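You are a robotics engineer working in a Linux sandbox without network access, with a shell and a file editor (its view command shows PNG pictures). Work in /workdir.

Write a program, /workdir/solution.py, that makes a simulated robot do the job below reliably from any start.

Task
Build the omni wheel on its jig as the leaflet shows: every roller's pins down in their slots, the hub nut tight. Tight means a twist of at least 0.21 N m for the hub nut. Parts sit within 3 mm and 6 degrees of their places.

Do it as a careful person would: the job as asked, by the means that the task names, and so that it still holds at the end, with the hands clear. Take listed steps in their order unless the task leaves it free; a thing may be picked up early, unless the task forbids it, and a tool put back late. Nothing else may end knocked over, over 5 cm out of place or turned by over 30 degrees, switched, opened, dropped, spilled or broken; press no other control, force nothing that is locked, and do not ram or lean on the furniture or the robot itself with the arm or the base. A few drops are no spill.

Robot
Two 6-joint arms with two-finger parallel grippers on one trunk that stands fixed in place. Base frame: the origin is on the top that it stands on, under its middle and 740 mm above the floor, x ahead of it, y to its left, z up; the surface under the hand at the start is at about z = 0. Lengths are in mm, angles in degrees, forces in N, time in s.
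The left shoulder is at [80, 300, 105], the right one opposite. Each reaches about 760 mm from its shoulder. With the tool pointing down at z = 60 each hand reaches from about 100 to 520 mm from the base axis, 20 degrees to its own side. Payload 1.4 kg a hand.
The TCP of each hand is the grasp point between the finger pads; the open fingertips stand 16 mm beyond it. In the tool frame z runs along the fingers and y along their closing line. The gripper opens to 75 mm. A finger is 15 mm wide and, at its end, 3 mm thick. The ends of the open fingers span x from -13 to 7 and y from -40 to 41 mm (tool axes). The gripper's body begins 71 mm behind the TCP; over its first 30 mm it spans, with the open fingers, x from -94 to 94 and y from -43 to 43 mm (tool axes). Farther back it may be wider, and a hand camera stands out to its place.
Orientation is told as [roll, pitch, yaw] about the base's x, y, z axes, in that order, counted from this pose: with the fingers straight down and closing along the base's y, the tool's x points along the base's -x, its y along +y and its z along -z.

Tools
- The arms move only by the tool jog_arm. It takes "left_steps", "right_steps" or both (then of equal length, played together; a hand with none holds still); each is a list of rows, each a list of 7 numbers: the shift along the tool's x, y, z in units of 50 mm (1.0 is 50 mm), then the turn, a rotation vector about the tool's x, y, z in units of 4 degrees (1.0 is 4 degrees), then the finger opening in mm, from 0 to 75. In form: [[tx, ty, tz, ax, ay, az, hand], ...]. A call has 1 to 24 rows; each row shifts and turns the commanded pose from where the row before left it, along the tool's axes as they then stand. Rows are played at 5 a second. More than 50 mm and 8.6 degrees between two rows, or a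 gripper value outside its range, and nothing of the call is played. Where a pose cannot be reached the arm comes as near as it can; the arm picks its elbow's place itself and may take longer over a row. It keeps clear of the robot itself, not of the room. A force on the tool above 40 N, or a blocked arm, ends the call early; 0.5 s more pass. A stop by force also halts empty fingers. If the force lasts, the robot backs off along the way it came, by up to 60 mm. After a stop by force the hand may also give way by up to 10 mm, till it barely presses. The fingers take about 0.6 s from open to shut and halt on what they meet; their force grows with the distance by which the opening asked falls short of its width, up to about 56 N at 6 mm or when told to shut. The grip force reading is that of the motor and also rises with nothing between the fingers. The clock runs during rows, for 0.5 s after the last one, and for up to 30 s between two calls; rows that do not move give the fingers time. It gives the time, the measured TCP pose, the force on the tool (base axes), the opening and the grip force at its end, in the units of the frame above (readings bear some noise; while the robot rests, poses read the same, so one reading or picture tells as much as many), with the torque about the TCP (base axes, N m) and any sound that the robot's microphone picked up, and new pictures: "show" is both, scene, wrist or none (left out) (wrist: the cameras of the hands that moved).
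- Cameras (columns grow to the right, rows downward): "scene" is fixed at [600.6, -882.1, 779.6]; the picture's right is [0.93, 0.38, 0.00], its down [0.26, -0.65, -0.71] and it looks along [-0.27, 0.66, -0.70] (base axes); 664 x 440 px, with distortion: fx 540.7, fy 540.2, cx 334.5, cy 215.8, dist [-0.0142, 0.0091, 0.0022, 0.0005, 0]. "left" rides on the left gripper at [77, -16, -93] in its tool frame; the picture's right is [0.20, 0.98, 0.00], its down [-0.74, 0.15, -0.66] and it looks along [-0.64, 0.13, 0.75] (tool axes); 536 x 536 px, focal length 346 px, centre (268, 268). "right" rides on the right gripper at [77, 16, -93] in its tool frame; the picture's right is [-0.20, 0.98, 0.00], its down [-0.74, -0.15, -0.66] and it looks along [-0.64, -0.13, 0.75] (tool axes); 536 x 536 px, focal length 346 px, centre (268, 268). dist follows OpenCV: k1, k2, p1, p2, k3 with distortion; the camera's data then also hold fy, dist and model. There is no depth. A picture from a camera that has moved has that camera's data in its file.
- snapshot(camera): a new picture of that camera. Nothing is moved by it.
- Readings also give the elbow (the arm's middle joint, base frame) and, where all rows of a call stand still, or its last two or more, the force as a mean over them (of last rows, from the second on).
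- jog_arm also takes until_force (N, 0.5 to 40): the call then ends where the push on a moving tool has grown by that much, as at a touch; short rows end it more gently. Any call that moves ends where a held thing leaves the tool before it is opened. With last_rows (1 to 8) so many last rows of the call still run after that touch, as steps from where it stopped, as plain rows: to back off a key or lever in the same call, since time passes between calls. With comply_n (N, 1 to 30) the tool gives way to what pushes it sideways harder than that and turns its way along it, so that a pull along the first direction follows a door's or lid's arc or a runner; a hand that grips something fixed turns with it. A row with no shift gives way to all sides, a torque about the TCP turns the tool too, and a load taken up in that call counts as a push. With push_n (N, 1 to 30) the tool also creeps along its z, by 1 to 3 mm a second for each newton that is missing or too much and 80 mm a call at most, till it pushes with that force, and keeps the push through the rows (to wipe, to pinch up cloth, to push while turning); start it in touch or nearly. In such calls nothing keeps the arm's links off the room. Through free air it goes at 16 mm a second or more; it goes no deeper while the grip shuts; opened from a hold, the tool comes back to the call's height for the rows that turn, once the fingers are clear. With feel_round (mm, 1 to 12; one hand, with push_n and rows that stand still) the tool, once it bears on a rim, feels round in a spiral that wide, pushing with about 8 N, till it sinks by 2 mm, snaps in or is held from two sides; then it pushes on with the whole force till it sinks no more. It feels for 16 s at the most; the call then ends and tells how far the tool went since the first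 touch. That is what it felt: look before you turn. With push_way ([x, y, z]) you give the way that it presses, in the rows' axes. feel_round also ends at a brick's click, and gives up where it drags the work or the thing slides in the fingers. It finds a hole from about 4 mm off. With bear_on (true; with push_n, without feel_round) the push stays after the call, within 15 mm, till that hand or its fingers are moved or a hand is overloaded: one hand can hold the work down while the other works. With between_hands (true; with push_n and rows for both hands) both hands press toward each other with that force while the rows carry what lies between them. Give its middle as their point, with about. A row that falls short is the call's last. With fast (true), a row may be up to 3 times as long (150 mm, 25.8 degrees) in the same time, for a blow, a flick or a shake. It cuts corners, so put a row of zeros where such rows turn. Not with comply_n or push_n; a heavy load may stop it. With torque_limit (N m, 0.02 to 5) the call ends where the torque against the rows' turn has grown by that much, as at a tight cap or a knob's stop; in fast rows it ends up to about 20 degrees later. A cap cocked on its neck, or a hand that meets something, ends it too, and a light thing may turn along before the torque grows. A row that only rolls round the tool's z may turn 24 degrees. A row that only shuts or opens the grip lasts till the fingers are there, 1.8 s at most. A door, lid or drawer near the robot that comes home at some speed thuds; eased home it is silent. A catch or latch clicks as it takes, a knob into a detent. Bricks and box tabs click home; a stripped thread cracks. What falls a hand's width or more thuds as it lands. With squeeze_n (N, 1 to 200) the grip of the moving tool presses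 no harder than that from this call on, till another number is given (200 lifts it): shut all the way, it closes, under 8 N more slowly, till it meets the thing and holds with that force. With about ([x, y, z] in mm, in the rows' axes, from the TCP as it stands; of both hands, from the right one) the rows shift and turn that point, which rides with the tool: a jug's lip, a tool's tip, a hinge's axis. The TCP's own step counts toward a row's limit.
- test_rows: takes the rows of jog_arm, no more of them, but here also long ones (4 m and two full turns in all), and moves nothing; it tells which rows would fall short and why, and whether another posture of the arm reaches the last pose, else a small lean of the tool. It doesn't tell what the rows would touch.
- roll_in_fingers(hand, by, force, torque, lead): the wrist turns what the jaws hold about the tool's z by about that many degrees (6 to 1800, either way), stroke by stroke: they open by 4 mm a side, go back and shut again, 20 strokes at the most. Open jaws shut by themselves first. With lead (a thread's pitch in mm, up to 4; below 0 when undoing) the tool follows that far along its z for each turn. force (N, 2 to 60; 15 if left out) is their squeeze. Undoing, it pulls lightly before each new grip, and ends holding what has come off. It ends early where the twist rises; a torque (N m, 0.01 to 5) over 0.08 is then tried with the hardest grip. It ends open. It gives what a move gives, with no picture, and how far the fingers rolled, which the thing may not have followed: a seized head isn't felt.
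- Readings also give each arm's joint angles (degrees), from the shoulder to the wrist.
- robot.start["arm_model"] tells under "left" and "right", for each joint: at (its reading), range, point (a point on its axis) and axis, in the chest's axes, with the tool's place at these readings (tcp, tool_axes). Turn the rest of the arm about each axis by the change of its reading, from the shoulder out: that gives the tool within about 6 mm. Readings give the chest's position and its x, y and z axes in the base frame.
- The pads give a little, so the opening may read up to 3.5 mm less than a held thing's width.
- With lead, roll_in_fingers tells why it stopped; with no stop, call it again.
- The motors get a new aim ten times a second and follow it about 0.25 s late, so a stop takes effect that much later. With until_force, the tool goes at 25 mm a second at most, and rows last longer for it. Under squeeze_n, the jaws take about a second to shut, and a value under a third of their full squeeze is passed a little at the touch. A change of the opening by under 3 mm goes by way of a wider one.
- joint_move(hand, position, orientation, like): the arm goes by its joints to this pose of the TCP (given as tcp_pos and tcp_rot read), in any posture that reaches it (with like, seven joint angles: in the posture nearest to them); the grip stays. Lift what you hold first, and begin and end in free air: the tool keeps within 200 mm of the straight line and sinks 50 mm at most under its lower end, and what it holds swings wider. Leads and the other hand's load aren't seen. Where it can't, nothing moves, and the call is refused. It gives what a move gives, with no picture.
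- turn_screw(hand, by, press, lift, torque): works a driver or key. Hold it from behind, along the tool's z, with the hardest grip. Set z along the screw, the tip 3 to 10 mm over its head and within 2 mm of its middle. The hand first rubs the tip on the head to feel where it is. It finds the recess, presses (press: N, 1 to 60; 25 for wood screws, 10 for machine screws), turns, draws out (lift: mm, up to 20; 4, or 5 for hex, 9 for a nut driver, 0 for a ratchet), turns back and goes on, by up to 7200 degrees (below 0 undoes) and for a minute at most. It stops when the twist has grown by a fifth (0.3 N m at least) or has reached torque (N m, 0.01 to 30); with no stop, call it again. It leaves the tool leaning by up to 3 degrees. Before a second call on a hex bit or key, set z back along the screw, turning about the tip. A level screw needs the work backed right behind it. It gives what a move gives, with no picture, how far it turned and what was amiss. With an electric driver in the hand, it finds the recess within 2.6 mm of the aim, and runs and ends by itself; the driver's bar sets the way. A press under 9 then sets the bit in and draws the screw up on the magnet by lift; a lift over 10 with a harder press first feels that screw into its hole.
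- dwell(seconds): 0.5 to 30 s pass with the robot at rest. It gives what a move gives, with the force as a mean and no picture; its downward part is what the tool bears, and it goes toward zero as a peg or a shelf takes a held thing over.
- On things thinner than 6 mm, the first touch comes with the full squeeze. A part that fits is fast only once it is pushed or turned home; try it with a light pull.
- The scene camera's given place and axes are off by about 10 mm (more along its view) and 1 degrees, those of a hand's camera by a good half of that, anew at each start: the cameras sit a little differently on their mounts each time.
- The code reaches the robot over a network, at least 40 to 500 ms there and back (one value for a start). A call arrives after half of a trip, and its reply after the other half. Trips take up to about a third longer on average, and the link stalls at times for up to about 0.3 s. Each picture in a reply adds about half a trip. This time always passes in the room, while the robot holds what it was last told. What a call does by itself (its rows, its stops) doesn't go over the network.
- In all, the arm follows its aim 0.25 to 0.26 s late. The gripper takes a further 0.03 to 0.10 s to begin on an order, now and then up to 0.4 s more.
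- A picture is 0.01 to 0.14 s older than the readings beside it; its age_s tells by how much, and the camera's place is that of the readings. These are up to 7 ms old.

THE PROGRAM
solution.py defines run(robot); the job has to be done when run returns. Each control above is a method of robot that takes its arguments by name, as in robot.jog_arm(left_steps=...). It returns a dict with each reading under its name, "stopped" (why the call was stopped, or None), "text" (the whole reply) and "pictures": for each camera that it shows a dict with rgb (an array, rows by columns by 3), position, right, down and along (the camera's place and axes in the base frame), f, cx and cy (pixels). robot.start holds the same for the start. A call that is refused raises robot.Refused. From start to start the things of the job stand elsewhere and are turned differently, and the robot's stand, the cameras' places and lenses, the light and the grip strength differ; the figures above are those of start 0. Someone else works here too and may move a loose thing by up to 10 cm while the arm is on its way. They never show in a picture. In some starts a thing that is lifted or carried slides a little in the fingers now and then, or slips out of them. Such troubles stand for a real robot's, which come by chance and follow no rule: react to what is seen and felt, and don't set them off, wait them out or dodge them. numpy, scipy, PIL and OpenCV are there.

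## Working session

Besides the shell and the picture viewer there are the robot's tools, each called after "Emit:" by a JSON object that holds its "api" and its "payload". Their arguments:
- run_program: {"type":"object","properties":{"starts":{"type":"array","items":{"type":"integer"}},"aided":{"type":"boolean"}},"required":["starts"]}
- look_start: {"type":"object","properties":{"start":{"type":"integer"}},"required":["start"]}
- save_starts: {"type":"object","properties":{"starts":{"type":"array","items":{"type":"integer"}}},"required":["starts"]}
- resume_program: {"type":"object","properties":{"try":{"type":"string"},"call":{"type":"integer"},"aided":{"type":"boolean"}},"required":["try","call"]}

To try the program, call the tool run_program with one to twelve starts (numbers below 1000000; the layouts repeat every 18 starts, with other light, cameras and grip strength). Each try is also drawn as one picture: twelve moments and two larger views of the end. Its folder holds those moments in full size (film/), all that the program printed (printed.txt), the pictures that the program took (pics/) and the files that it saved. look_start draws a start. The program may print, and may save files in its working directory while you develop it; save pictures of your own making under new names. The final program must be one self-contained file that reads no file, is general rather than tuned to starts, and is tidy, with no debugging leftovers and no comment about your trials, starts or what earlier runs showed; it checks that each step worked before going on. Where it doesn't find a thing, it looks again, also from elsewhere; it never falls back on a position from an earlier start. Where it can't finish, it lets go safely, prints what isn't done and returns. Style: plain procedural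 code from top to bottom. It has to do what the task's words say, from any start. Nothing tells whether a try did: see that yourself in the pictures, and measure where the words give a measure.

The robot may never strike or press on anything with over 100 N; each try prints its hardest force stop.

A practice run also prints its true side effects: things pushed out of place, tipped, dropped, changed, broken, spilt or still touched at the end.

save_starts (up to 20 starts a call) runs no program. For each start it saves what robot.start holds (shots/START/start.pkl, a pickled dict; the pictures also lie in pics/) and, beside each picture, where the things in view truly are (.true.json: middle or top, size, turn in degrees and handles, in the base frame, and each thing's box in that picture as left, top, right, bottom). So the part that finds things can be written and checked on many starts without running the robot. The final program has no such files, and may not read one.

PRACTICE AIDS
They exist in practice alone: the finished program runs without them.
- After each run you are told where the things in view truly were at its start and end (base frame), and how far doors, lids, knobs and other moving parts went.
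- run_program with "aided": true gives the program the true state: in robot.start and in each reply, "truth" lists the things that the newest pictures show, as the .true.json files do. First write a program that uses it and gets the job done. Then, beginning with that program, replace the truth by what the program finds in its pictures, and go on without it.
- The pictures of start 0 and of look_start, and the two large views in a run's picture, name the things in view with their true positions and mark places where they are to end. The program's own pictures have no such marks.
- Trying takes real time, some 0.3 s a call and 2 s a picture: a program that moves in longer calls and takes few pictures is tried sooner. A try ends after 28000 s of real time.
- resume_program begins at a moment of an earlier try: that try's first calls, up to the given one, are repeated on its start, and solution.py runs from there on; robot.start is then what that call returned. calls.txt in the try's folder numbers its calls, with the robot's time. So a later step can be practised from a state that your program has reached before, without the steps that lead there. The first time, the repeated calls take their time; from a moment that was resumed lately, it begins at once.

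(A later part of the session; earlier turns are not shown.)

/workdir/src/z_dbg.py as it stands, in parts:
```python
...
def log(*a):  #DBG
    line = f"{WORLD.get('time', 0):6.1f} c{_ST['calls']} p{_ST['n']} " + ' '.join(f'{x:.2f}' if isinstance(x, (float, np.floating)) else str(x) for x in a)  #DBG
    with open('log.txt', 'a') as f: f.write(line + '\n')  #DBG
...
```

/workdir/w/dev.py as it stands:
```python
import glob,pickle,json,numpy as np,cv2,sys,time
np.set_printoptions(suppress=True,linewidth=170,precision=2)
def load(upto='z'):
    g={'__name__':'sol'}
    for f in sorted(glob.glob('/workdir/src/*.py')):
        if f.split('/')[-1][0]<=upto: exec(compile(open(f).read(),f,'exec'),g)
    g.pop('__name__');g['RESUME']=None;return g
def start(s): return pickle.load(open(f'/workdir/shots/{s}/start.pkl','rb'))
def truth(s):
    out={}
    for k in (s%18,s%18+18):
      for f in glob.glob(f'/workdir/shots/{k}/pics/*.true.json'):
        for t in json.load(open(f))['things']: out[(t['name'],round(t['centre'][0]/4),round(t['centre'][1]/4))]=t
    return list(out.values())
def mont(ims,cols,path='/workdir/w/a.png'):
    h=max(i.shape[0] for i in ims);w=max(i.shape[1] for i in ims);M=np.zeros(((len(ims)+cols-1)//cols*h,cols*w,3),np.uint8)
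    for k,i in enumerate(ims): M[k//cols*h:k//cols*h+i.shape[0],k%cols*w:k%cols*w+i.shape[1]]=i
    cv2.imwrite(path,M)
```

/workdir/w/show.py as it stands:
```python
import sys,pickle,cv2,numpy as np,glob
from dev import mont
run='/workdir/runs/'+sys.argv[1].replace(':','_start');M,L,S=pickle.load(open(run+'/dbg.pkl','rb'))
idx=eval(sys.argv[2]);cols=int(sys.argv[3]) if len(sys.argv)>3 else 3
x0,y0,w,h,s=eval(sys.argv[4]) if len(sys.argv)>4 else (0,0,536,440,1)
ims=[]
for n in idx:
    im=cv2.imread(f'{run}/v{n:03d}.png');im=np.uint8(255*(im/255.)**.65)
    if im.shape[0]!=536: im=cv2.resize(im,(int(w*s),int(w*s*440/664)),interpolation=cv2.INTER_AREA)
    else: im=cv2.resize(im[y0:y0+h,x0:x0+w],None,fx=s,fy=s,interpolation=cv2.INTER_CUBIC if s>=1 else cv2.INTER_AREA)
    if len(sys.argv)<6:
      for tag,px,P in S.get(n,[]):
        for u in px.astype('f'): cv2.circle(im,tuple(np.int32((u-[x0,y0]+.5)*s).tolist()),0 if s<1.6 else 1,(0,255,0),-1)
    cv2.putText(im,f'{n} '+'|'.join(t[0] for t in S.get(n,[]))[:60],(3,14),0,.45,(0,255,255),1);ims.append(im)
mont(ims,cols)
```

```bash
cd /workdir && cat src/c_see.py | head -260; cat w/rl.py
```

```text
# ---------------------------------------------------------------- pictures

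def colour_gain(picture):
    """Gains that give the bench top its usual blue in this camera's pictures."""
    rgb = picture['rgb'].astype(np.float32)
    blue = (rgb[..., 2] - rgb[..., 0]) / (rgb.sum(2) + 30)
    return np.float32([78, 100, 125]) / np.median(rgb[blue > 0.6 * np.percentile(blue, 92)], 0)


def camera_pose(picture):
    pose = shift(*picture['position'])
    pose[:3, :3] = Rotation.from_matrix(np.c_[picture['right'], picture['down'], picture['along']]).as_matrix()
    return pose


def make_view(picture, gain, pose, hand=None):
    """A picture with its camera and with maps of the colours that matter, each from 0 to 1."""
    rgb = cv2.GaussianBlur(picture['rgb'].astype(np.float32) * gain, (0, 0), 0.6)
    red, green, blue = cv2.split(rgb)
    total = red + green + blue + 15
    bench = np.clip(((blue - red) / total - 0.04) / 0.06, 0, 1)
    orange = np.clip(((red - green) / total - 0.12) / 0.1, 0, 1) * (red - green > 1.25 * (green - blue))
    brass = np.clip(((green - blue) / total - 0.08) / 0.08, 0, 1) * (red - green < 1.25 * (green - blue)) * (red > green)
    shade = total / np.median(total[bench > 0.9]) if (bench > 0.9).mean() > 0.05 else total / 330
    return {'pose': pose, 'hand': hand, 'size': np.array(red.shape[::-1]),
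            'focal': np.array([picture['f'], picture.get('fy', picture['f'])]),
            'middle': np.array([picture['cx'], picture['cy']]) - 0.5, 'dist': picture.get('dist', np.zeros(5)),
            'tones': 255 * (rgb / 255) ** 0.7, 'warmth': red - blue, 'bench': bench, 'orange': orange, 'brass': brass,
            'dark': np.clip((0.75 - shade) / 0.2, 0, 1) * (1 - brass),
            'light': np.clip((shade - 0.8) / 0.3, 0, 1) * (1 - bench) * (1 - orange),
            'hidden': np.zeros(red.shape, np.uint8)}


def project(view, points):
    """Pixels of points in the base frame; far outside for those that the camera does not face."""
    local = (points - view['pose'][:3, 3]) @ view['pose'][:3, :3]
    x, y = np.moveaxis(local[..., :2] / np.maximum(local[..., 2:], 1), -1, 0)
    k1, k2, p1, p2, k3 = view['dist']
    r2 = np.minimum(x * x + y * y, 1.5)
    radial = 1 + r2 * (k1 + r2 * (k2 + r2 * k3))
    bent = np.stack([x * radial + 2 * p1 * x * y + p2 * (r2 + 2 * x * x),
                     y * radial + 2 * p2 * x * y + p1 * (r2 + 2 * y * y)], -1)
    return np.where(local[..., 2:] > 5, np.clip(bent * view['focal'] + view['middle'], -3000, 3000), -3000)


def ray_to(view, pixel, z):
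    """The point at this height that a pixel shows."""
    (fx, fy), (cx, cy) = view['focal'], view['middle']
    flat = cv2.undistortPoints(np.array([[pixel]], float), np.array([[fx, 0, cx], [0, fy, cy], [0, 0, 1]]),
                               np.array(view['dist'], float))[0, 0]
    ray, eye = view['pose'][:3, :3] @ [*flat, 1], view['pose'][:3, 3]
    return eye + ray * (z - eye[2]) / min(ray[2], -1e-3)


def sample(image, pixels, outside=0.0):
    pixels = np.atleast_3d(pixels) if pixels.ndim == 3 else pixels[None]
    return cv2.remap(image, np.float32(pixels), None, cv2.INTER_LINEAR, borderValue=outside)


def in_sight(view, points, border=4):
    """Which points lie in the picture and not behind the robot."""
    pixels = project(view, points)
    inside = ((pixels > border) & (pixels < view['size'] - 1 - border)).all(-1)
    if len(points):
        in_front = carry(inverse(view['tool']), points)[:, 0] > 8.5 if view['hand'] else False
        inside &= in_front | (sample(view['hidden'], pixels)[0] == 0)
    return inside


def behind(eye, points, solids):
    """Which points are inside one of these solids, or hidden from the eye by one."""
    reach = np.linalg.norm(eye - points, axis=1, keepdims=True)
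    rays = points[:, None] + unit(eye - points)[:, None] * np.minimum(np.arange(0, 500, 12.0), reach - 30)[..., None]
    return distances(rays, np.zeros(rays.shape[1]), solids)[:, 1:].min(1) < 4


def scene_view(picture):
    """The view of the fixed camera with the robot masked."""
    view = make_view(picture, WORLD['gain'], WORLD['scene_fix'] @ camera_pose(picture))
    balls = [(shift(13, 0, 98) @ turn(1, -18.9) @ [0, 0, z, 1], 22) for z in range(0, 500, 20)]
    balls += [((8, 0, 25), 50), ((10, 0, 70), 35), ((-115, 0, 630), 75)]
    for hand in HANDS:
        balls += list(zip(*arm_spheres(hand, posture_now(hand)))) + [((*BASE[hand], z), 50) for z in (30, 90, 150)]
        balls += [(point, 8) for point in carry(tool_now(hand), finger_points(ARM[hand]['opening']))]
    for centre, radius in balls:
        centre = np.array(centre[:3], float)
        size = max(radius + 4, 14) * view['focal'][0] / max((centre - view['pose'][:3, 3]) @ view['pose'][:3, 2], 100)
        cv2.circle(view['hidden'], tuple(np.int32(project(view, centre[None])[0]).tolist()), int(size + 1), 1, -1)
    return view


# ---------------------------------------------------------------- fitting outlines

def edge_offsets(image, pixels, normals, span):
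    """How far along each normal the nearest strong edge lies, and where there is one.

    In a picture of one channel only edges count at which it falls along the normal.
    """
    steps = np.arange(-span - 1, span + 1.01, 0.5)
    tangents = normals[:, ::-1] * [-1, 1]
    profile = sum(cv2.remap(image, np.float32((pixels + k * tangents)[:, None] + normals[:, None] * steps[:, None]),
                            None, cv2.INTER_CUBIC, borderMode=cv2.BORDER_REPLICATE) for k in (-1, 0, 1)) / 3
    change = profile[:, :-2] - profile[:, 2:]
    slope = np.linalg.norm(change, axis=2) if image.ndim == 3 else np.maximum(change, 0)
    peak = (slope[:, 1:-1] >= slope[:, 2:]) & (slope[:, 1:-1] > slope[:, :-2])
    best = np.argmax(peak * np.sqrt(slope[:, 1:-1]) * np.exp(-(steps[2:-2] / span) ** 2), 1)
    rows = np.arange(len(pixels))
    a, b, c = (slope[rows, best + k] for k in range(3))
    return steps[2:-2][best] + 0.25 * (a - c) / np.minimum(a - 2 * b + c, -1e-6), peak[rows, best] & (b > 5)


def drawn(view, pose, outline):
    """The outline's points that can be seen: in its own frame, as pixels, and their normals in the picture."""
    points, tangents = outline(pose)
    seen = in_sight(view, carry(pose, points))
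    points, tangents = points[seen], tangents[seen]
    pixels = project(view, carry(pose, points))
    onward = project(view, carry(pose, points + 0.2 * tangents)) - pixels
    return points, pixels, unit(onward[:, ::-1] * [1, -1])


def fit(view, image, outline, guess, sigma, spans, start=None):
    """Moves a pose till its outline lies on the picture's edges.

    sigma tells how far it may stray from the guess (mm, degrees). Returns the pose and the
    share of the outline that found its edge.
    """
    pose, share = guess if start is None else start, 0.0
    for span in spans:
        points, pixels, normals = drawn(view, pose, outline)
        if len(points) < 12:
            return pose, 0.0
        offsets, found = edge_offsets(image, pixels, normals, span)
        targets, scale = pixels + normals * offsets[:, None], max(0.35, span / 5)
        for _ in range(4):
            trials = np.array([pose] + [pose @ from_step(0.05 * e) for e in np.eye(6)])
            misses = ((project(view, carry(trials, points)) - targets) * normals).sum(-1)
            miss, jacobian = misses[0], (misses[1:] - misses[0]) / 0.05
            weight = found / (scale ** 2 + miss ** 2) * min(1, 60 / len(points))
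            pull = to_step(inverse(guess) @ pose) / np.square(sigma)
            pose = pose @ from_step(-np.linalg.solve((jacobian * weight) @ jacobian.T + np.diag(1 / np.square(sigma)),
                                                     (jacobian * weight) @ miss + pull))
        share = np.mean(found & (np.abs(miss) < 0.9))
    return pose, share


def slide(view, outline, pose, reach, yaws=(0,)):
    """Shifts a pose across the picture, by up to so many pixels, to where most edges run its way."""
    dx, dy = (cv2.Sobel(view['tones'], -1, *order) / 8 for order in ((1, 0), (0, 1)))
    maps = np.array([cv2.GaussianBlur(np.minimum(np.linalg.norm(dx * np.cos(a) + dy * np.sin(a), axis=2), 10), (0, 0), 1.5)
                     for a in np.arange(6, dtype=np.float32) * np.pi / 6])
    maps = np.pad(maps - maps.mean(0), ((0, 0), (reach, reach), (reach, reach)))
    eye, best = view['pose'][:3, 3], (-np.inf, pose)
    for yaw, farther in zip(*grid(yaws, (-0.03, 0, 0.03) if reach > 12 else (0,))):
        trial = shift(*farther * (pose[:3, 3] - eye)) @ pose @ turn(2, yaw)
        points, pixels, normals = drawn(view, trial, outline)
        if len(points) < 12:
            continue
        kinds = np.round(np.arctan2(normals[:, 1], normals[:, 0]) / np.pi * 6).astype(int) % 6
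        marks = list(zip(kinds, np.round(pixels).astype(int)))[::len(points) // 250 + 1]
        score = sum(maps[k, y:y + 2 * reach + 1, x:x + 2 * reach + 1] for k, (x, y) in marks) / len(marks)
        if score.max() > best[0]:
            offset = np.array(np.unravel_index(score.argmax(), score.shape))[::-1] - reach
            depth = (carry(trial, points).mean(0) - eye) @ view['pose'][:3, 2]
            best = score.max(), shift(*view['pose'][:3, :2] @ (offset * depth / view['focal'])) @ trial
    return best[1]


def shape_edges(kind):
    """Points and tangents along the fixed edges of a shape, and a bitmap of each of its prisms."""
    if kind not in WORLD['edges']:
        lines, bitmaps = [], []
        for corners, z0, z1, shown in SHAPES[kind]:
            after = np.roll(corners, -1, 0)
            sharp = np.maximum(np.hypot(*corners.T), np.hypot(*after.T)) > (20 if 'u' in shown or len(corners) > 48 else 0)
            for letters, z in (('b', z0), ('th', z1)):
                if set(letters) & set(shown):
                    lines += list(zip(at_height(corners[sharp], z), at_height(after[sharp], z)))
            if 'u' in shown:
                bend = (unit(after - corners) * unit(corners - np.roll(corners, 1, 0))).sum(1) < 0.8
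                lines += list(zip(at_height(corners[bend & sharp], z0), at_height(corners[bend & sharp], z1)))
            bitmap = cv2.fillPoly(np.zeros((640, 640), np.uint8), [np.int32(corners * 5 + 320.5)], 1)
            bitmaps.append((cv2.erode(bitmap, np.ones((3, 3), np.uint8)), z0, z1))
        points = [np.linspace(a, b, int(np.linalg.norm(b - a) / 1.8) + 3)[1:-1] for a, b in lines]
        tangents = [np.tile(unit(b - a), (len(p), 1)) for (a, b), p in zip(lines, points)]
        WORLD['edges'][kind] = np.vstack(points), np.vstack(tangents), bitmaps
    return WORLD['edges'][kind]


def unhidden(kind, points, eye):
    """Which points the eye sees past the shape; all in the shape's frame."""
    seen, rays = np.ones(len(points), bool), eye - points
    for bitmap, z0, z1 in shape_edges(kind)[2]:
        if z1 > z0:
            part = (np.linspace(z0 + 0.15, z1 - 0.15, int(min(z1 - z0, 12)) + 3)[:, None] - points[:, 2]) / rays[:, 2]
            cell = np.clip((points[:, :2] + part[..., None] * rays[:, :2]) * 5 + 320.5, 0, 639).astype(int)
            seen &= ~((part > 0.001) & (bitmap[cell[..., 1], cell[..., 0]] > 0)).any(0)
    return seen


def shape_outline(view, kind, screens=()):
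    """Gives for a pose the edges of a plate or the nut that neither it, rollers nor the screens hide."""
    covered = cv2.dilate(view['orange'], np.ones((7, 7), np.uint8))

    def outline(pose):
        eye = (inverse(pose) @ view['pose'])[:3, 3]
        points, tangents, _ = shape_edges(kind)
        for corners, z0, z1, shown in SHAPES[kind]:
            if 's' in shown:
                radius = corners[0, 0]
                angle, side, z = np.arctan2(eye[1], eye[0]), *grid((-1, 1), np.arange(z0 + 1.5, z1 - 1, 1.5))
                angle = angle + side * np.arccos(min(radius / np.hypot(*eye[:2]), 1))
                points = np.vstack([points, np.c_[radius * np.cos(angle), radius * np.sin(angle), z]])
                tangents = np.vstack([tangents, np.tile([0, 0, 1], (len(z), 1))])
        seen = unhidden(kind, points, eye)
        if kind != 'nut':
            seen &= sample(covered, project(view, carry(pose, points)))[0] < 0.5
        for other, place in screens:
            seen &= unhidden(other, carry(inverse(place) @ pose, points), (inverse(place) @ view['pose'])[:3, 3])
        return points[seen], tangents[seen]
    return outline


def roller_outline(view, bare=False):
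    """Gives for a pose the outline of a roller's barrel; of a bare one also the underside of its near end."""
    def outline(pose):
        eye = (inverse(pose) @ view['pose'])[:3, 3]
        x = np.linspace(1.5 - BARREL_HALF, BARREL_HALF - 1.5, 22)
        slope = -2 * (BARREL - BARREL_END) * x / BARREL_HALF ** 2
        radius, facing = BARREL + slope * x / 2, np.arctan2(eye[2], eye[1])
        width = np.arccos(np.clip((radius + slope * (eye[0] - x)) / np.hypot(*eye[1:]), -1, 1))
        curves = [np.c_[x, radius * np.cos(facing + s * width), radius * np.sin(facing + s * width)] for s in (-1, 1)]
        for end, side in [(-1, 0), (1, 0)] + [(np.sign(eye[0]), np.pi)] * bool(bare and abs(eye[0]) > 2 * BARREL_HALF):
            arc = facing + side + np.linspace(-1.1, 1.1, 14)
            curves.append(np.c_[np.full(14, end * BARREL_HALF), BARREL_END * np.cos(arc), BARREL_END * np.sin(arc)])
        points, tangents = np.vstack(curves), np.vstack([np.gradient(c, axis=0) for c in curves])
        outward = np.sign((np.cross(tangents, eye - points) * points).sum(1))
        return points, -unit(tangents) * outward[:, None]
    return outline


# ---------------------------------------------------------------- the hand cameras

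FINGER_EDGES = np.array([[[7.1, 2.7, 16], [7.2, 7.5, -11.7]], [[7.2, 7.5, -11.7], [7.4, 26.3, -57.3]],
                         [[-5.6, -0.3, 13.9], [-51.2, 2.3, -37.4]]])


def find_eye(view, tool, opening):
    """Where the hand's camera really sits in the tool's frame, from the fingers in its picture."""
    ends = np.vstack([(FINGER_EDGES + [0, opening / 2, 0]) * [1, side, 1] for side in (-1, 1)])
    eye = inverse(tool) @ view['pose']
    points = carry(inverse(eye), np.vstack([np.linspace(a, b, 26)[3:-3] for a, b in ends]))
    tangents = np.repeat(unit(ends[:, 1] - ends[:, 0]), 20, 0) @ eye[:3, :3]
    dx, dy = (cv2.Sobel(view['tones'], -1, *order) / 8 for order in ((1, 0), (0, 1)))
    strength = cv2.GaussianBlur(np.minimum(np.sqrt((dx ** 2 + dy ** 2).sum(2)), 14), (0, 0), 2)
    steps = np.arange(-15, 15.1, 1.25)
    trials = view['pose'] @ shift(*grid(steps, steps, steps))
    score = sample(strength, project(view, carry(trials, points))).mean(1)
    fits = [fit(view, view['tones'], lambda _: (points, tangents), view['pose'], [6, 6, 6, 0.4, 0.4, 0.4],
                (6, 4, 2, 2), trials[k]) for k in np.argsort(-score)[:16:4]]
from dev import *
import os;os.chdir('/tmp')
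globals().update(g:=load())
def run_data(run):
    d='/workdir/runs/'+run.replace(':','_start');M,L,S=pickle.load(open(d+'/dbg.pkl','rb'));return d,{l[0]:l for l in L},S
def view_of(d,L,n):
    _,cam,pic,A,W=L[n];e=WORLD.get('edges',{});import copy
    ARM.clear();ARM.update(copy.deepcopy(A));[(a.setdefault('shift',np.zeros(3)),a.setdefault('shunned',[])) for a in ARM.values()];WORLD.clear();WORLD.update(copy.deepcopy(W));WORLD['edges']=e
    pic=dict(pic,rgb=cv2.imread(f'{d}/v{n:03d}.png')[...,::-1].copy());g['_ST']['n']=n
    return scene_view(pic) if cam=='scene' else hand_view(pic,cam)
def nearest_slot(wheel,load,layer=0):
    c=[seat(layer,k)@turn(2,a) for k in range(5) for a in (0,180)]
    return min(c,key=lambda s:np.abs(to_step(inverse(wheel@s)@load)[[0,1,5]]).sum())
```

```bash
cd /workdir/w && cat > st5.py <<'E'
import re,sys,glob,numpy as np
np.set_printoptions(suppress=True,precision=1,floatmode='fixed',linewidth=200)
def arr(s): return np.array(s.split(),float)
def mounts(d):
    out=[];cur=None;kind=None;last=None
    for l in open(d+'/log.txt'):
        if 'CHECKPOINT' in l: kind=l.split('CHECKPOINT')[1].split()[0];cur=None
        if not kind or not kind.startswith('roller'): continue
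        p=int(re.search(r' p(\d+) ',l).group(1)) if ' p' in l[:25] else 0
        if 'line up' in l:
            if cur is None: cur={'tag':kind,'ev':[],'seated':None};out.append(cur)
            cur['ev'].append(('L',arr(re.search(r'\[(.*?)\]',l).group(1))));mode='u'
        elif ' sink ' in l and cur: mode='s'+l.split('sink')[1].split()[0]
        elif ' miss ' in l and cur:
            a=[arr(x) for x in re.findall(r'\[(.*?)\]',l)];cur['ev'].append((mode,a[0],a[1],p,a[2],a[3]));mode='u'
        elif 'SEATED' in l and cur and cur['seated'] is None: cur['seated']=arr(re.search(r'\[(.*?)\]',l).group(1))
    return out
if __name__=='__main__':
  for d in sorted(sum([glob.glob(f'/workdir/runs/{r}_*') for r in sys.argv[1:]],[])):
    M=mounts(d);first=[];fin=[];dh=[];n=[];nl=[]
    for m in M:
        ev=m['ev'];s=[i for i,e in enumerate(ev) if e[0]=='s7']
        if not s: continue
        i=s[0];first.append(ev[i][1][[0,2,4]]);dh.append(ev[i][2][2]-ev[i-1][2][2]);fin.append(ev[-1][1][[0,2,4]]);n.append(sum(e[0][0]=='s' for e in ev));nl.append(sum(e[0]=='L' for e in ev))
    first=np.array(first);fin=np.array(fin)
    print(d[-11:],'first z',np.sort(first[:,1]),'pitch',np.median(first[:,2]),'fin',np.median(fin,0),'dh %.1f'%np.median(dh),'sinks',sum(n),'lineups',sum(nl))
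E
python3 st5.py 019 020
```

```text
019_start38 first z [ 4.9  5.7  6.7  7.1  9.1  9.8  9.8  9.9 10.1 10.4] pitch 0.9 fin [0.4 1.6 1.8] dh 0.0 sinks 22 lineups 10
019_start39 first z [ 6.2  6.4  6.7  6.9  7.0  7.1  9.9 10.0 10.2 10.4] pitch 1.1 fin [0.5 1.6 1.8] dh 0.1 sinks 20 lineups 10
019_start40 first z [ 5.1  9.1  9.6  9.7 10.0 10.0 10.1 10.2 10.3 11.0] pitch 1.05 fin [0.8 1.1 1.2] dh -0.1 sinks 37 lineups 14
019_start41 first z [ 3.7  5.3  5.3  6.5  8.7  9.8  9.9  9.9 11.0 11.9] pitch 0.5 fin [0.3 1.4 0.8] dh 0.0 sinks 31 lineups 11
019_start43 first z [ 4.9  6.2  7.0  7.1  7.1  7.3  7.7  8.4 10.0 10.7] pitch 1.0 fin [0.6 1.2 1.4] dh -0.1 sinks 21 lineups 10
019_start44 first z [ 8.7  9.2  9.4  9.6  9.7  9.9  9.9 10.4 10.7 11.6] pitch 0.9 fin [1.1 1.5 1.1] dh 0.0 sinks 48 lineups 16
019_start46 first z [ 9.3  9.4  9.7  9.8  9.9 10.5 10.5 10.6 10.7 10.9] pitch 1.25 fin [0.9 1.4 1.9] dh -0.0 sinks 27 lineups 11
019_start47 first z [ 5.9  5.9  7.2  8.9  9.4  9.5 10.0 10.1 10.7 10.8] pitch 0.95 fin [0.5 1.4 1.8] dh 0.0 sinks 22 lineups 10
019_start48 first z [ 7.5  7.7  8.1  8.3  8.8  8.9  9.2  9.3 10.2 11.0] pitch 0.6 fin [0.4 1.6 0.9] dh -0.2 sinks 22 lineups 10
019_start51 first z [ 7.9  8.1  8.2  8.3  8.4  8.4  8.9 10.2 11.0 11.6] pitch 0.65 fin [0.4 1.3 1.1] dh -0.2 sinks 25 lineups 10
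019_start52 first z [ 8.6  8.7  8.7  8.8  9.0  9.2  9.4  9.4 11.0 11.0] pitch 0.4 fin [1.1 1.2 1.6] dh 0.1 sinks 44 lineups 13
019_start54 first z [ 7.6  7.7  7.8  9.2  9.4  9.7  9.7  9.8 10.3 10.5] pitch 0.7 fin [0.4 1.0 1.2] dh -0.2 sinks 29 lineups 10
020_start55 first z [ 5.5  5.6  6.7  7.0  7.2  7.2  7.4  7.6  9.9 10.3] pitch 0.9 fin [0.4 1.3 1.8] dh 0.0 sinks 21 lineups 10Traceback (most recent call last):
  File "/workdir/w/st5.py", line 20, in <module>
    M=mounts(d);first=[];fin=[];dh=[];n=[];nl=[]
  File "/workdir/w/st5.py", line 9, in mounts
    p=int(re.search(r' p(\d+) ',l).group(1)) if ' p' in l[:25] else 0
          ^^^^^^^^^^^^^^^^^^^^^^^^^^^^^^
AttributeError: 'NoneType' object has no attribute 'group'
```

```bash
cd /workdir/w && sed -i "s/p=int(re.search(r' p(\\\\d+) ',l).group(1)) if ' p' in l\[:25\] else 0/q=re.search(r' p(\\\\d+) ',l);p=int(q.group(1)) if q else 0/" st5.py && python3 st5.py 020 && cat > st6.py <<'E'
from st5 import *
import cv2
rows=[]
for d in sorted(sum([glob.glob(f'/workdir/runs/{r}_*') for r in sys.argv[1:]],[])):
    for m in mounts(d):
        ev=m['ev']
        for i,e in enumerate(ev):
            if e[0]=='L': nud=e[1][:2];k=0
            if e[0]=='s7' and ev[i-1][0]=='u':
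                nxt=ev[i+1] if i+1<len(ev) else None
                ok=nxt is not None and nxt[0]=='s0' and nxt[1][2]<4
                rows.append(np.r_[int(d.split('start')[1]),ev[i-1][1][:2]+nud,e[1][:2]+nud,e[1][2],e[1][4],e[1][5],ok,e[5][2]])
R=np.array(rows);print(len(R),R[:,8].mean())
im=np.full((600,1500,3),255,np.uint8)
for r in R:
    c=(0,160,0) if r[8] else (0,0,255)
    cv2.circle(im,(int(250+r[3]*90),int(580-(r[5]-3)*55)),3,c,-1)
    cv2.circle(im,(int(750+r[4]*90),int(580-(r[5]-3)*55)),3,c,-1)
    cv2.circle(im,(int(1250+r[3]*90),int(300-r[4]*90)),3,(0,160,0) if r[5]<8.3 else (200,100,0) if r[8] else (0,0,255),-1)
for x0 in (250,750,1250):
    for k in range(-2,3): cv2.line(im,(x0+90*k,0),(x0+90*k,600),(200,200,200) if k else (0,0,0),1)
for z in range(3,14): cv2.putText(im,str(z),(0,580-(z-3)*55),0,.5,(0,0,0));cv2.line(im,(0,580-(z-3)*55),(1000,580-(z-3)*55),(220,220,220),1)
cv2.line(im,(1000,300),(1500,300),(0,0,0),1)
cv2.imwrite('a.png',im)
for lo,hi in ((-3,-1),(-1,-.5),(-.5,0),(0,.5),(.5,1),(1,3)):
    for col in (1,3):
        s=(R[:,col]>=lo)&(R[:,col]<hi);print(col,lo,hi,s.sum(),'ok %.2f'%R[s,8].mean(),'free %.2f'%(R[s,5]<8.3).mean(),end=' | ')
    print()
for lo,hi in ((-3,-.6),(-.6,-.3),(-.3,0),(0,.3),(.3,.6),(.6,3)):
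    for col in (2,4):
        s=(R[:,col]>=lo)&(R[:,col]<hi);print(col,lo,hi,s.sum(),'ok %.2f'%R[s,8].mean(),'free %.2f'%(R[s,5]<8.3).mean(),end=' | ')
    print()
E
python3 st6.py 019 020
```

```text
020_start55 first z [ 5.5  5.6  6.7  7.0  7.2  7.2  7.4  7.6  9.9 10.3] pitch 0.9 fin [0.4 1.3 1.8] dh 0.0 sinks 21 lineups 10
020_start56 first z [ 9.0  9.2  9.2  9.3  9.8  9.8  9.9 10.5 10.7 10.8 11.1] pitch 0.9 fin [0.7 2.1 2.2] dh -0.5 sinks 96 lineups 29
020_start57 first z [ 5.9  8.6  9.5  9.5  9.5  9.7  9.9 10.0 10.0 10.3] pitch 1.1 fin [1.1 0.9 1.8] dh -0.1 sinks 31 lineups 11
020_start59 first z [ 7.1  9.1  9.4  9.6 10.0 10.0 10.5 10.6 10.6 12.3] pitch 0.6000000000000001 fin [0.6 0.8 0.8] dh 0.0 sinks 34 lineups 11
020_start60 first z [5.7 6.2 6.2 6.9 7.2 7.3 8.5 9.3 9.6 9.7] pitch 0.7 fin [0.5 1.4 1.8] dh -0.0 sinks 20 lineups 10
020_start61 first z [ 5.2  6.0  6.2  6.4  6.7  6.8  8.3  8.4  9.2 10.5] pitch 0.95 fin [0.4 1.2 1.5] dh -0.1 sinks 22 lineups 10
020_start63 first z [ 7.5  9.3  9.3  9.3  9.4  9.6  9.6  9.6  9.7 10.5] pitch 0.9 fin [1.0 1.1 1.4] dh -0.0 sinks 25 lineups 10
020_start67 first z [ 5.1  8.4  9.3  9.3  9.5  9.5  9.8  9.9 10.3 10.3] pitch 0.7 fin [0.2 1.2 1.1] dh 0.2 sinks 23 lineups 10
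020_start68 first z [ 5.2  5.7  5.8  6.1  6.8 10.0 10.0 10.3 10.6 10.8] pitch 1.25 fin [0.3 1.8 2.2] dh -0.0 sinks 24 lineups 10
020_start69 first z [ 4.8  5.3  7.7  7.7  8.6  9.0  9.2 11.1 11.2 12.2] pitch 0.1 fin [0.9 0.8 0.9] dh 0.1 sinks 24 lineups 10
020_start70 first z [ 7.7  9.2  9.4  9.4  9.5  9.7  9.8  9.9 10.1 10.3] pitch 0.75 fin [0.9 1.7 0.9] dh -0.2 sinks 26 lineups 10
020_start71 first z [ 4.9  6.7  7.3  8.5  8.6  8.9  9.2  9.9 10.0 10.1] pitch 0.8 fin [0.6 0.9 1.5] dh 0.1 sinks 20 lineups 10
275 0.6363636363636364
1 -3 -1 1 ok 0.00 free 0.00 | 3 -3 -1 12 ok 0.08 free 0.00 | 
1 -1 -0.5 4 ok 0.25 free 0.00 | 3 -1 -0.5 12 ok 0.25 free 0.17 | 
1 -0.5 0 89 ok 0.63 free 0.24 | 3 -0.5 0 39 ok 0.23 free 0.13 | 
1 0 0.5 153 ok 0.65 free 0.33 | 3 0 0.5 81 ok 0.64 free 0.22 | 
1 0.5 1 18 ok 0.67 free 0.33 | 3 0.5 1 72 ok 0.79 free 0.29 | 
1 1 3 10 ok 0.70 free 0.40 | 3 1 3 59 ok 0.90 free 0.59 | 
2 -3 -0.6 3 ok 0.33 free 0.00 | 4 -3 -0.6 28 ok 0.89 free 0.57 | 
2 -0.6 -0.3 25 ok 0.52 free 0.16 | 4 -0.6 -0.3 42 ok 0.52 free 0.29 | 
2 -0.3 0 107 ok 0.66 free 0.24 | 4 -0.3 0 58 ok 0.60 free 0.22 | 
2 0 0.3 98 ok 0.64 free 0.33 | 4 0 0.3 79 ok 0.59 free 0.24 | 
2 0.3 0.6 39 ok 0.67 free 0.46 | 4 0.3 0.6 29 ok 0.72 free 0.28 | 
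2 0.6 3 3 ok 0.33 free 0.33 | 4 0.6 3 37 ok 0.68 free 0.35 | 
```

View /workdir/w/a.png

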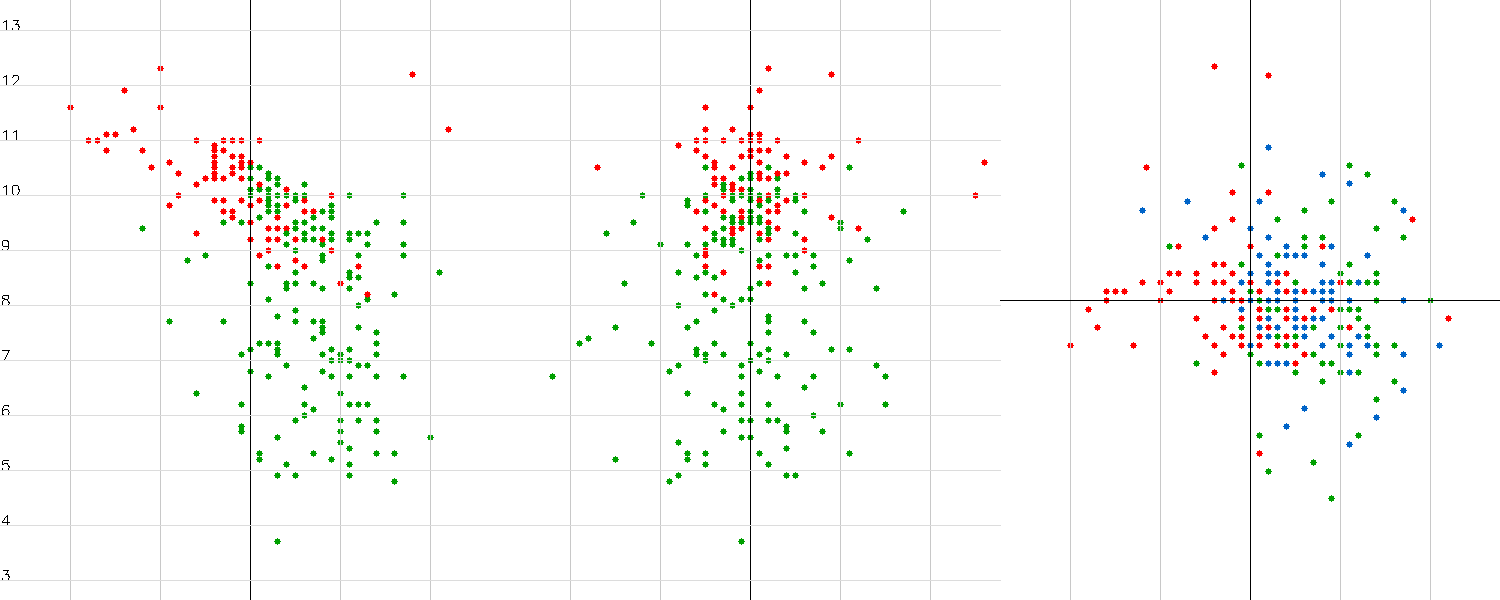

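```bash
cd /workdir/w && cat > st7.py <<'E'
from st5 import *
out=[]
for d in sorted(sum([glob.glob(f'/workdir/runs/{r}_*') for r in sys.argv[1:]],[])):
    S=[];free=[];n=0;fx=[];sz=[];sp=[];hz=[]
    for m in mounts(d):
        ev=m['ev']
        for i,e in enumerate(ev):
            if e[0]=='L': nud=e[1][:2]
            if e[0][0]=='s': n+=1
            if e[0]=='s7' and ev[i-1][0]=='u':
                x=e[1][0]+nud[0];z=e[1][2];dz=e[2][2]-ev[i-1][2][2];dx=e[2][0]-ev[i-1][2][0]
                if z+0.9*x>8.9: S.append((x+dx,z+dz,e[1][4]-ev[i-1][1][4]))
                if nud[0]==0: free.append(z+0.9*x<=8.9)
        if m['seated'] is not None: sz.append(m['seated'][2]);sp.append(abs(m['seated'][4]));fx.append(ev[-1][1][[0,2]])
    S=np.array(S);out.append((n,d[-11:],np.mean(free),np.median(S,0),np.median(S[:,1]+.9*S[:,0]),np.median(fx,0),np.median(sz),np.median(sp)))
for o in sorted(out,key=lambda o:o[0]): print(o[0],o[1],'free %.1f'%o[2],'blocked(bare x,z,dpitch)',o[3],'s %.1f'%o[4],'fin',o[5],'seated z %.1f pitch %.1f'%o[6:])
E
python3 st7.py 019 020
```

```text
20 019_start39 free 0.6 blocked(bare x,z,dpitch) [ 0.2 10.2  0.3] s 10.4 fin [0.5 1.6] seated z -0.3 pitch 1.1
20 020_start60 free 0.6 blocked(bare x,z,dpitch) [0.9 9.3 0.5] s 9.9 fin [0.5 1.4] seated z -0.1 pitch 0.9
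20 020_start71 free 0.3 blocked(bare x,z,dpitch) [0.4 9.5 0.6] s 10.0 fin [0.6 0.9] seated z -0.8 pitch 1.7
21 019_start43 free 0.7 blocked(bare x,z,dpitch) [ 0.2 10.1  0.6] s 10.2 fin [0.6 1.2] seated z -0.1 pitch 0.8
21 020_start55 free 0.8 blocked(bare x,z,dpitch) [0.2 9.9 1.1] s 10.1 fin [0.4 1.3] seated z -0.2 pitch 1.0
22 019_start38 free 0.4 blocked(bare x,z,dpitch) [0.0 9.8 0.6] s 10.1 fin [0.4 1.6] seated z -0.3 pitch 0.9
22 019_start47 free 0.3 blocked(bare x,z,dpitch) [0.5 9.9 0.8] s 10.2 fin [0.5 1.4] seated z -0.4 pitch 0.7
22 019_start48 free 0.5 blocked(bare x,z,dpitch) [0.8 9.2 0.7] s 10.4 fin [0.4 1.6] seated z -0.4 pitch 1.1
22 020_start61 free 0.8 blocked(bare x,z,dpitch) [0.3 9.7 0.1] s 10.0 fin [0.4 1.2] seated z -0.4 pitch 1.3
23 020_start67 free 0.2 blocked(bare x,z,dpitch) [0.5 9.8 0.7] s 10.3 fin [0.2 1.2] seated z -0.2 pitch 0.8
24 020_start68 free 0.5 blocked(bare x,z,dpitch) [ 0.0 10.5  1.3] s 10.4 fin [0.3 1.8] seated z -0.1 pitch 0.8
24 020_start69 free 0.4 blocked(bare x,z,dpitch) [0.8 9.7 0.1] s 9.9 fin [0.9 0.8] seated z -0.5 pitch 1.4
25 019_start51 free 0.4 blocked(bare x,z,dpitch) [0.4 9.3 0.9] s 9.9 fin [0.4 1.3] seated z 0.1 pitch 0.6
25 020_start63 free 0.2 blocked(bare x,z,dpitch) [0.6 9.5 0.8] s 10.1 fin [1.0 1.1] seated z -1.1 pitch 1.6
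26 020_start70 free 0.1 blocked(bare x,z,dpitch) [0.5 9.6 0.6] s 9.9 fin [0.9 1.7] seated z -0.9 pitch 1.1
27 019_start46 free 0.0 blocked(bare x,z,dpitch) [0.3 9.8 0.8] s 10.1 fin [0.9 1.4] seated z -0.5 pitch 1.2
29 019_start54 free 0.3 blocked(bare x,z,dpitch) [0.4 9.9 0.4] s 10.2 fin [0.4 1.0] seated z -0.6 pitch 1.1
31 019_start41 free 0.5 blocked(bare x,z,dpitch) [ 0.2 10.2  0.1] s 10.3 fin [0.3 1.4] seated z -0.2 pitch 1.0
31 020_start57 free 0.1 blocked(bare x,z,dpitch) [0.6 9.7 0.2] s 10.2 fin [1.1 0.9] seated z -0.8 pitch 1.9
34 020_start59 free 0.1 blocked(bare x,z,dpitch) [0.2 9.8 0.1] s 10.1 fin [0.6 0.8] seated z -0.7 pitch 1.3
37 019_start40 free 0.1 blocked(bare x,z,dpitch) [0.4 9.8 1.0] s 10.1 fin [0.8 1.1] seated z -0.3 pitch 1.1
44 019_start52 free 0.0 blocked(bare x,z,dpitch) [0.5 9.2 0.6] s 9.7 fin [1.1 1.2] seated z -1.1 pitch 1.6
48 019_start44 free 0.0 blocked(bare x,z,dpitch) [0.1 9.7 0.7] s 9.6 fin [1.1 1.5] seated z -0.9 pitch 1.4
96 020_start56 free 0.0 blocked(bare x,z,dpitch) [0.0 9.4 1.1] s 9.5 fin [0.7 2.1] seated z -0.9 pitch 2.5
```

```bash
cd /workdir/w && cat > t50.py <<'E'
import pickle,numpy as np,sys
np.set_printoptions(suppress=True,precision=2,floatmode='fixed',linewidth=220)
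M,L,S=pickle.load(open('/workdir/runs/020_start56/dbg.pkl','rb'))
L={l[0]:l for l in L}
m0=L[95][3]['left']['motors'];i0=[i for i,m in enumerate(M) if np.allclose(m[4],m0)][0]
for m in M[i0:i0+34]:
    p=[n for n,l in L.items() if np.allclose(l[3]['left']['motors'],m[4])]
    print(p,'want',m[3]-m[1],'got',m[4]-m[1],'at',m[4].round(1),'T' if m[6] else '', 's' if m[5] is not None else '')
E
python3 t50.py; python3 show.py 020:56 "[109,110,117,120,126,129]" 3 "(0,40,536,440,1)"
```

```text
[95, 96] want [ 0.02  2.19  0.17 -0.97 -0.01 -0.08] got [ 0.12  0.63 -0.63  0.64  0.23  0.28] at [-16.40  12.80 102.60  70.00  -5.30 -83.00] T s
[97] want [-0.39 -0.25 -1.24  1.48 -0.78 -1.24] got [-0.41 -0.19 -0.77  1.07 -0.63 -1.18] at [-16.80  12.60 101.80  71.10  -5.90 -84.20]  
[98] want [-0.01 -0.81 -0.07  0.24 -0.28 -0.09] got [-0.01 -0.81 -0.21  0.08 -0.29 -0.22] at [-16.80  11.80 101.60  71.20  -6.20 -84.40]  s
[99] want [-0.00  0.00  0.00  0.30 -0.02  0.34] got [-0.09 -0.01  0.01 -0.01 -0.10  0.11] at [-16.90  11.80 101.60  71.20  -6.30 -84.30]  s
[100] want [-0.00  0.00  0.00  0.28  0.01  0.05] got [-0.02  0.01  0.09 -0.00 -0.10 -0.12] at [-16.90  11.80 101.70  71.20  -6.40 -84.40]  s
[101] want [-0.00 -0.00  0.00  0.19  0.02  0.18] got [ 0.00  0.00  0.06 -0.06 -0.10 -0.07] at [-16.90  11.80 101.80  71.10  -6.50 -84.50]  s
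[102] want [-0.00 -0.00  0.00  0.19  0.12  0.24] got [-0.01 -0.02  0.17  0.05  0.09  0.19] at [-16.90  11.80 101.90  71.20  -6.40 -84.30]  s
[103] want [ 0.01  1.59  0.13 -0.49  0.02  0.02] got [-0.01  1.09  0.26 -0.28  0.02  0.09] at [-16.90  12.90 102.20  70.90  -6.40 -84.20] T s
[104] want [ 0.01  2.07  0.17 -0.73  0.09 -0.18] got [ 0.01  0.45 -0.39  0.30  0.18  0.10] at [-16.90  13.30 101.80  71.20  -6.20 -84.10] T s
[105] want [ 0.02  2.14  0.17 -0.90  0.12 -0.21] got [ 0.00  0.30 -0.31  0.31  0.09 -0.01] at [-16.90  13.60 101.50  71.50  -6.10 -84.10] T s
[106, 107] want [ 0.02  2.26  0.18 -1.05  0.06 -0.19] got [ 0.03  0.39 -0.39  0.57  0.11  0.12] at [-16.90  14.00 101.10  72.10  -6.00 -84.00] T s
[108] want [-0.37  0.36 -1.79  1.41 -0.69 -0.59] got [-0.34  0.29 -1.32  1.32 -0.62 -0.62] at [-17.20  14.30  99.80  73.40  -6.60 -84.60]  
[109] want [-0.00 -0.55 -0.05 -0.03 -0.37 -0.24] got [-0.07 -0.42  0.03 -0.21 -0.37 -0.29] at [-17.30  13.90  99.80  73.20  -7.00 -84.90]  s
[110] want [ 0.01  1.45  0.12 -0.41 -0.02  0.15] got [-0.02  0.99  0.18  0.61  0.21  0.60] at [-17.30  14.90 100.00  73.80  -6.80 -84.30] T s
[111] want [ 0.01  0.55  0.04 -1.17 -0.22 -0.61] got [-0.07 -0.01  0.01  0.07  0.01 -0.20] at [-17.40  14.90 100.00  73.90  -6.80 -84.50] T s
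[112] want [ 0.02  2.02  0.16 -1.67 -0.18 -0.40] got [-0.02  0.14 -0.01 -0.07  0.07 -0.10] at [-17.40  15.00 100.00  73.80  -6.70 -84.60] T s
[113] want [ 0.02  2.12  0.17 -1.65 -0.19 -0.41] got [ 0.02  0.11 -0.10  0.09  0.09  0.02] at [-17.40  15.10  99.90  73.90  -6.60 -84.60] T s
[114, 115] want [ 0.02  2.21  0.17 -1.73 -0.21 -0.44] got [ 0.00  0.27 -0.19  0.29  0.02  0.07] at [-17.40  15.40  99.70  74.20  -6.60 -84.50] T s
[116] want [ 0.14  0.91 -2.31  1.37 -0.61 -0.34] got [-0.00  0.81 -1.44  1.92 -0.40 -0.27] at [-17.40  16.20  98.30  76.10  -7.00 -84.80]  
[117] want [ 0.13  1.12 -2.15  0.96 -0.45  0.22] got [ 0.00  1.21 -1.89  1.79 -0.30  0.38] at [-17.40  17.40  96.40  77.90  -7.30 -84.40]  
[118] want [ 0.00  0.00 -0.00 -1.23 -0.32 -0.11] got [-0.01 -0.10  0.01 -0.13 -0.10  0.12] at [-17.40  17.30  96.40  77.80  -7.40 -84.30]  s
[119] want [ 0.00  0.00 -0.00 -1.18 -0.25 -0.23] got [-0.01  0.02  0.07  0.02 -0.10 -0.02] at [-17.40  17.30  96.50  77.80  -7.50 -84.30]  s
[120] want [ 0.00  0.00 -0.00 -1.23 -0.25 -0.08] got [ 0.00 -0.05  0.02 -0.21  0.01  0.02] at [-17.40  17.30  96.50  77.60  -7.50 -84.30]  s
[121, 122] want [ 0.00  0.00 -0.00 -1.09 -0.22 -0.25] got [-0.01 -0.08  0.01 -0.10 -0.09 -0.11] at [-17.40  17.20  96.50  77.50  -7.60 -84.40]  s
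[123] want [ 0.00 -0.00  0.00 -1.04  0.57  0.25] got [ 0.00 -0.10  0.20 -0.30  0.29  0.40] at [-17.40  17.10  96.70  77.20  -7.30 -84.00]  s
[124] want [ 0.00 -0.00  0.00 -0.98  0.45 -0.16] got [-0.08 -0.20  0.13 -0.32  0.03 -0.20] at [-17.50  16.90  96.80  76.90  -7.30 -84.20]  s
[125] want [ 0.00 -0.00  0.00 -0.91  0.38  0.07] got [-0.01  0.01  0.06 -0.16  0.08 -0.01] at [-17.50  16.90  96.90  76.70  -7.20 -84.20]  s
[126] want [-0.00 -0.64 -0.05 -0.71  0.32  0.16] got [-0.10 -0.71 -0.06 -0.90  0.09  0.10] at [-17.60  16.20  96.80  75.80  -7.10 -84.10]  s
[127] want [-0.00  0.00 -0.00  0.08 -0.13  0.29] got [-0.01  0.00  0.09  0.00 -0.09  0.21] at [-17.60  16.20  96.90  75.80  -7.20 -83.90]  s
[128] want [-0.00  0.00 -0.00  0.08 -0.11  0.10] got [-0.01 -0.09  0.09 -0.00  0.00 -0.01] at [-17.60  16.10  97.00  75.80  -7.20 -83.90]  s
[129] want [ 0.01  1.70  0.14 -0.39 -0.14  0.17] got [-0.01  0.78  0.21  0.59  0.08  0.41] at [-17.60  16.90  97.20  76.40  -7.10 -83.50] T s
[130] want [ 0.01  1.15  0.09 -1.38 -0.15 -0.31] got [-0.07  0.04 -0.03  0.02  0.03  0.00] at [-17.70  16.90  97.20  76.40  -7.10 -83.50] T s
[] want [-0.00 -0.67 -4.17  4.84  0.00 -0.00] got [-0.09 -1.14 -3.06  2.77  0.08 -0.11] at [-17.80  15.80  94.10  79.20  -7.00 -83.60]  
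[] want [-35.18 -21.57  31.51 -30.55   9.34 105.27] got [-35.02 -21.19  32.30 -32.91   8.50 105.22] at [-52.80  -5.40 126.40  46.30   1.50  21.60]  
```

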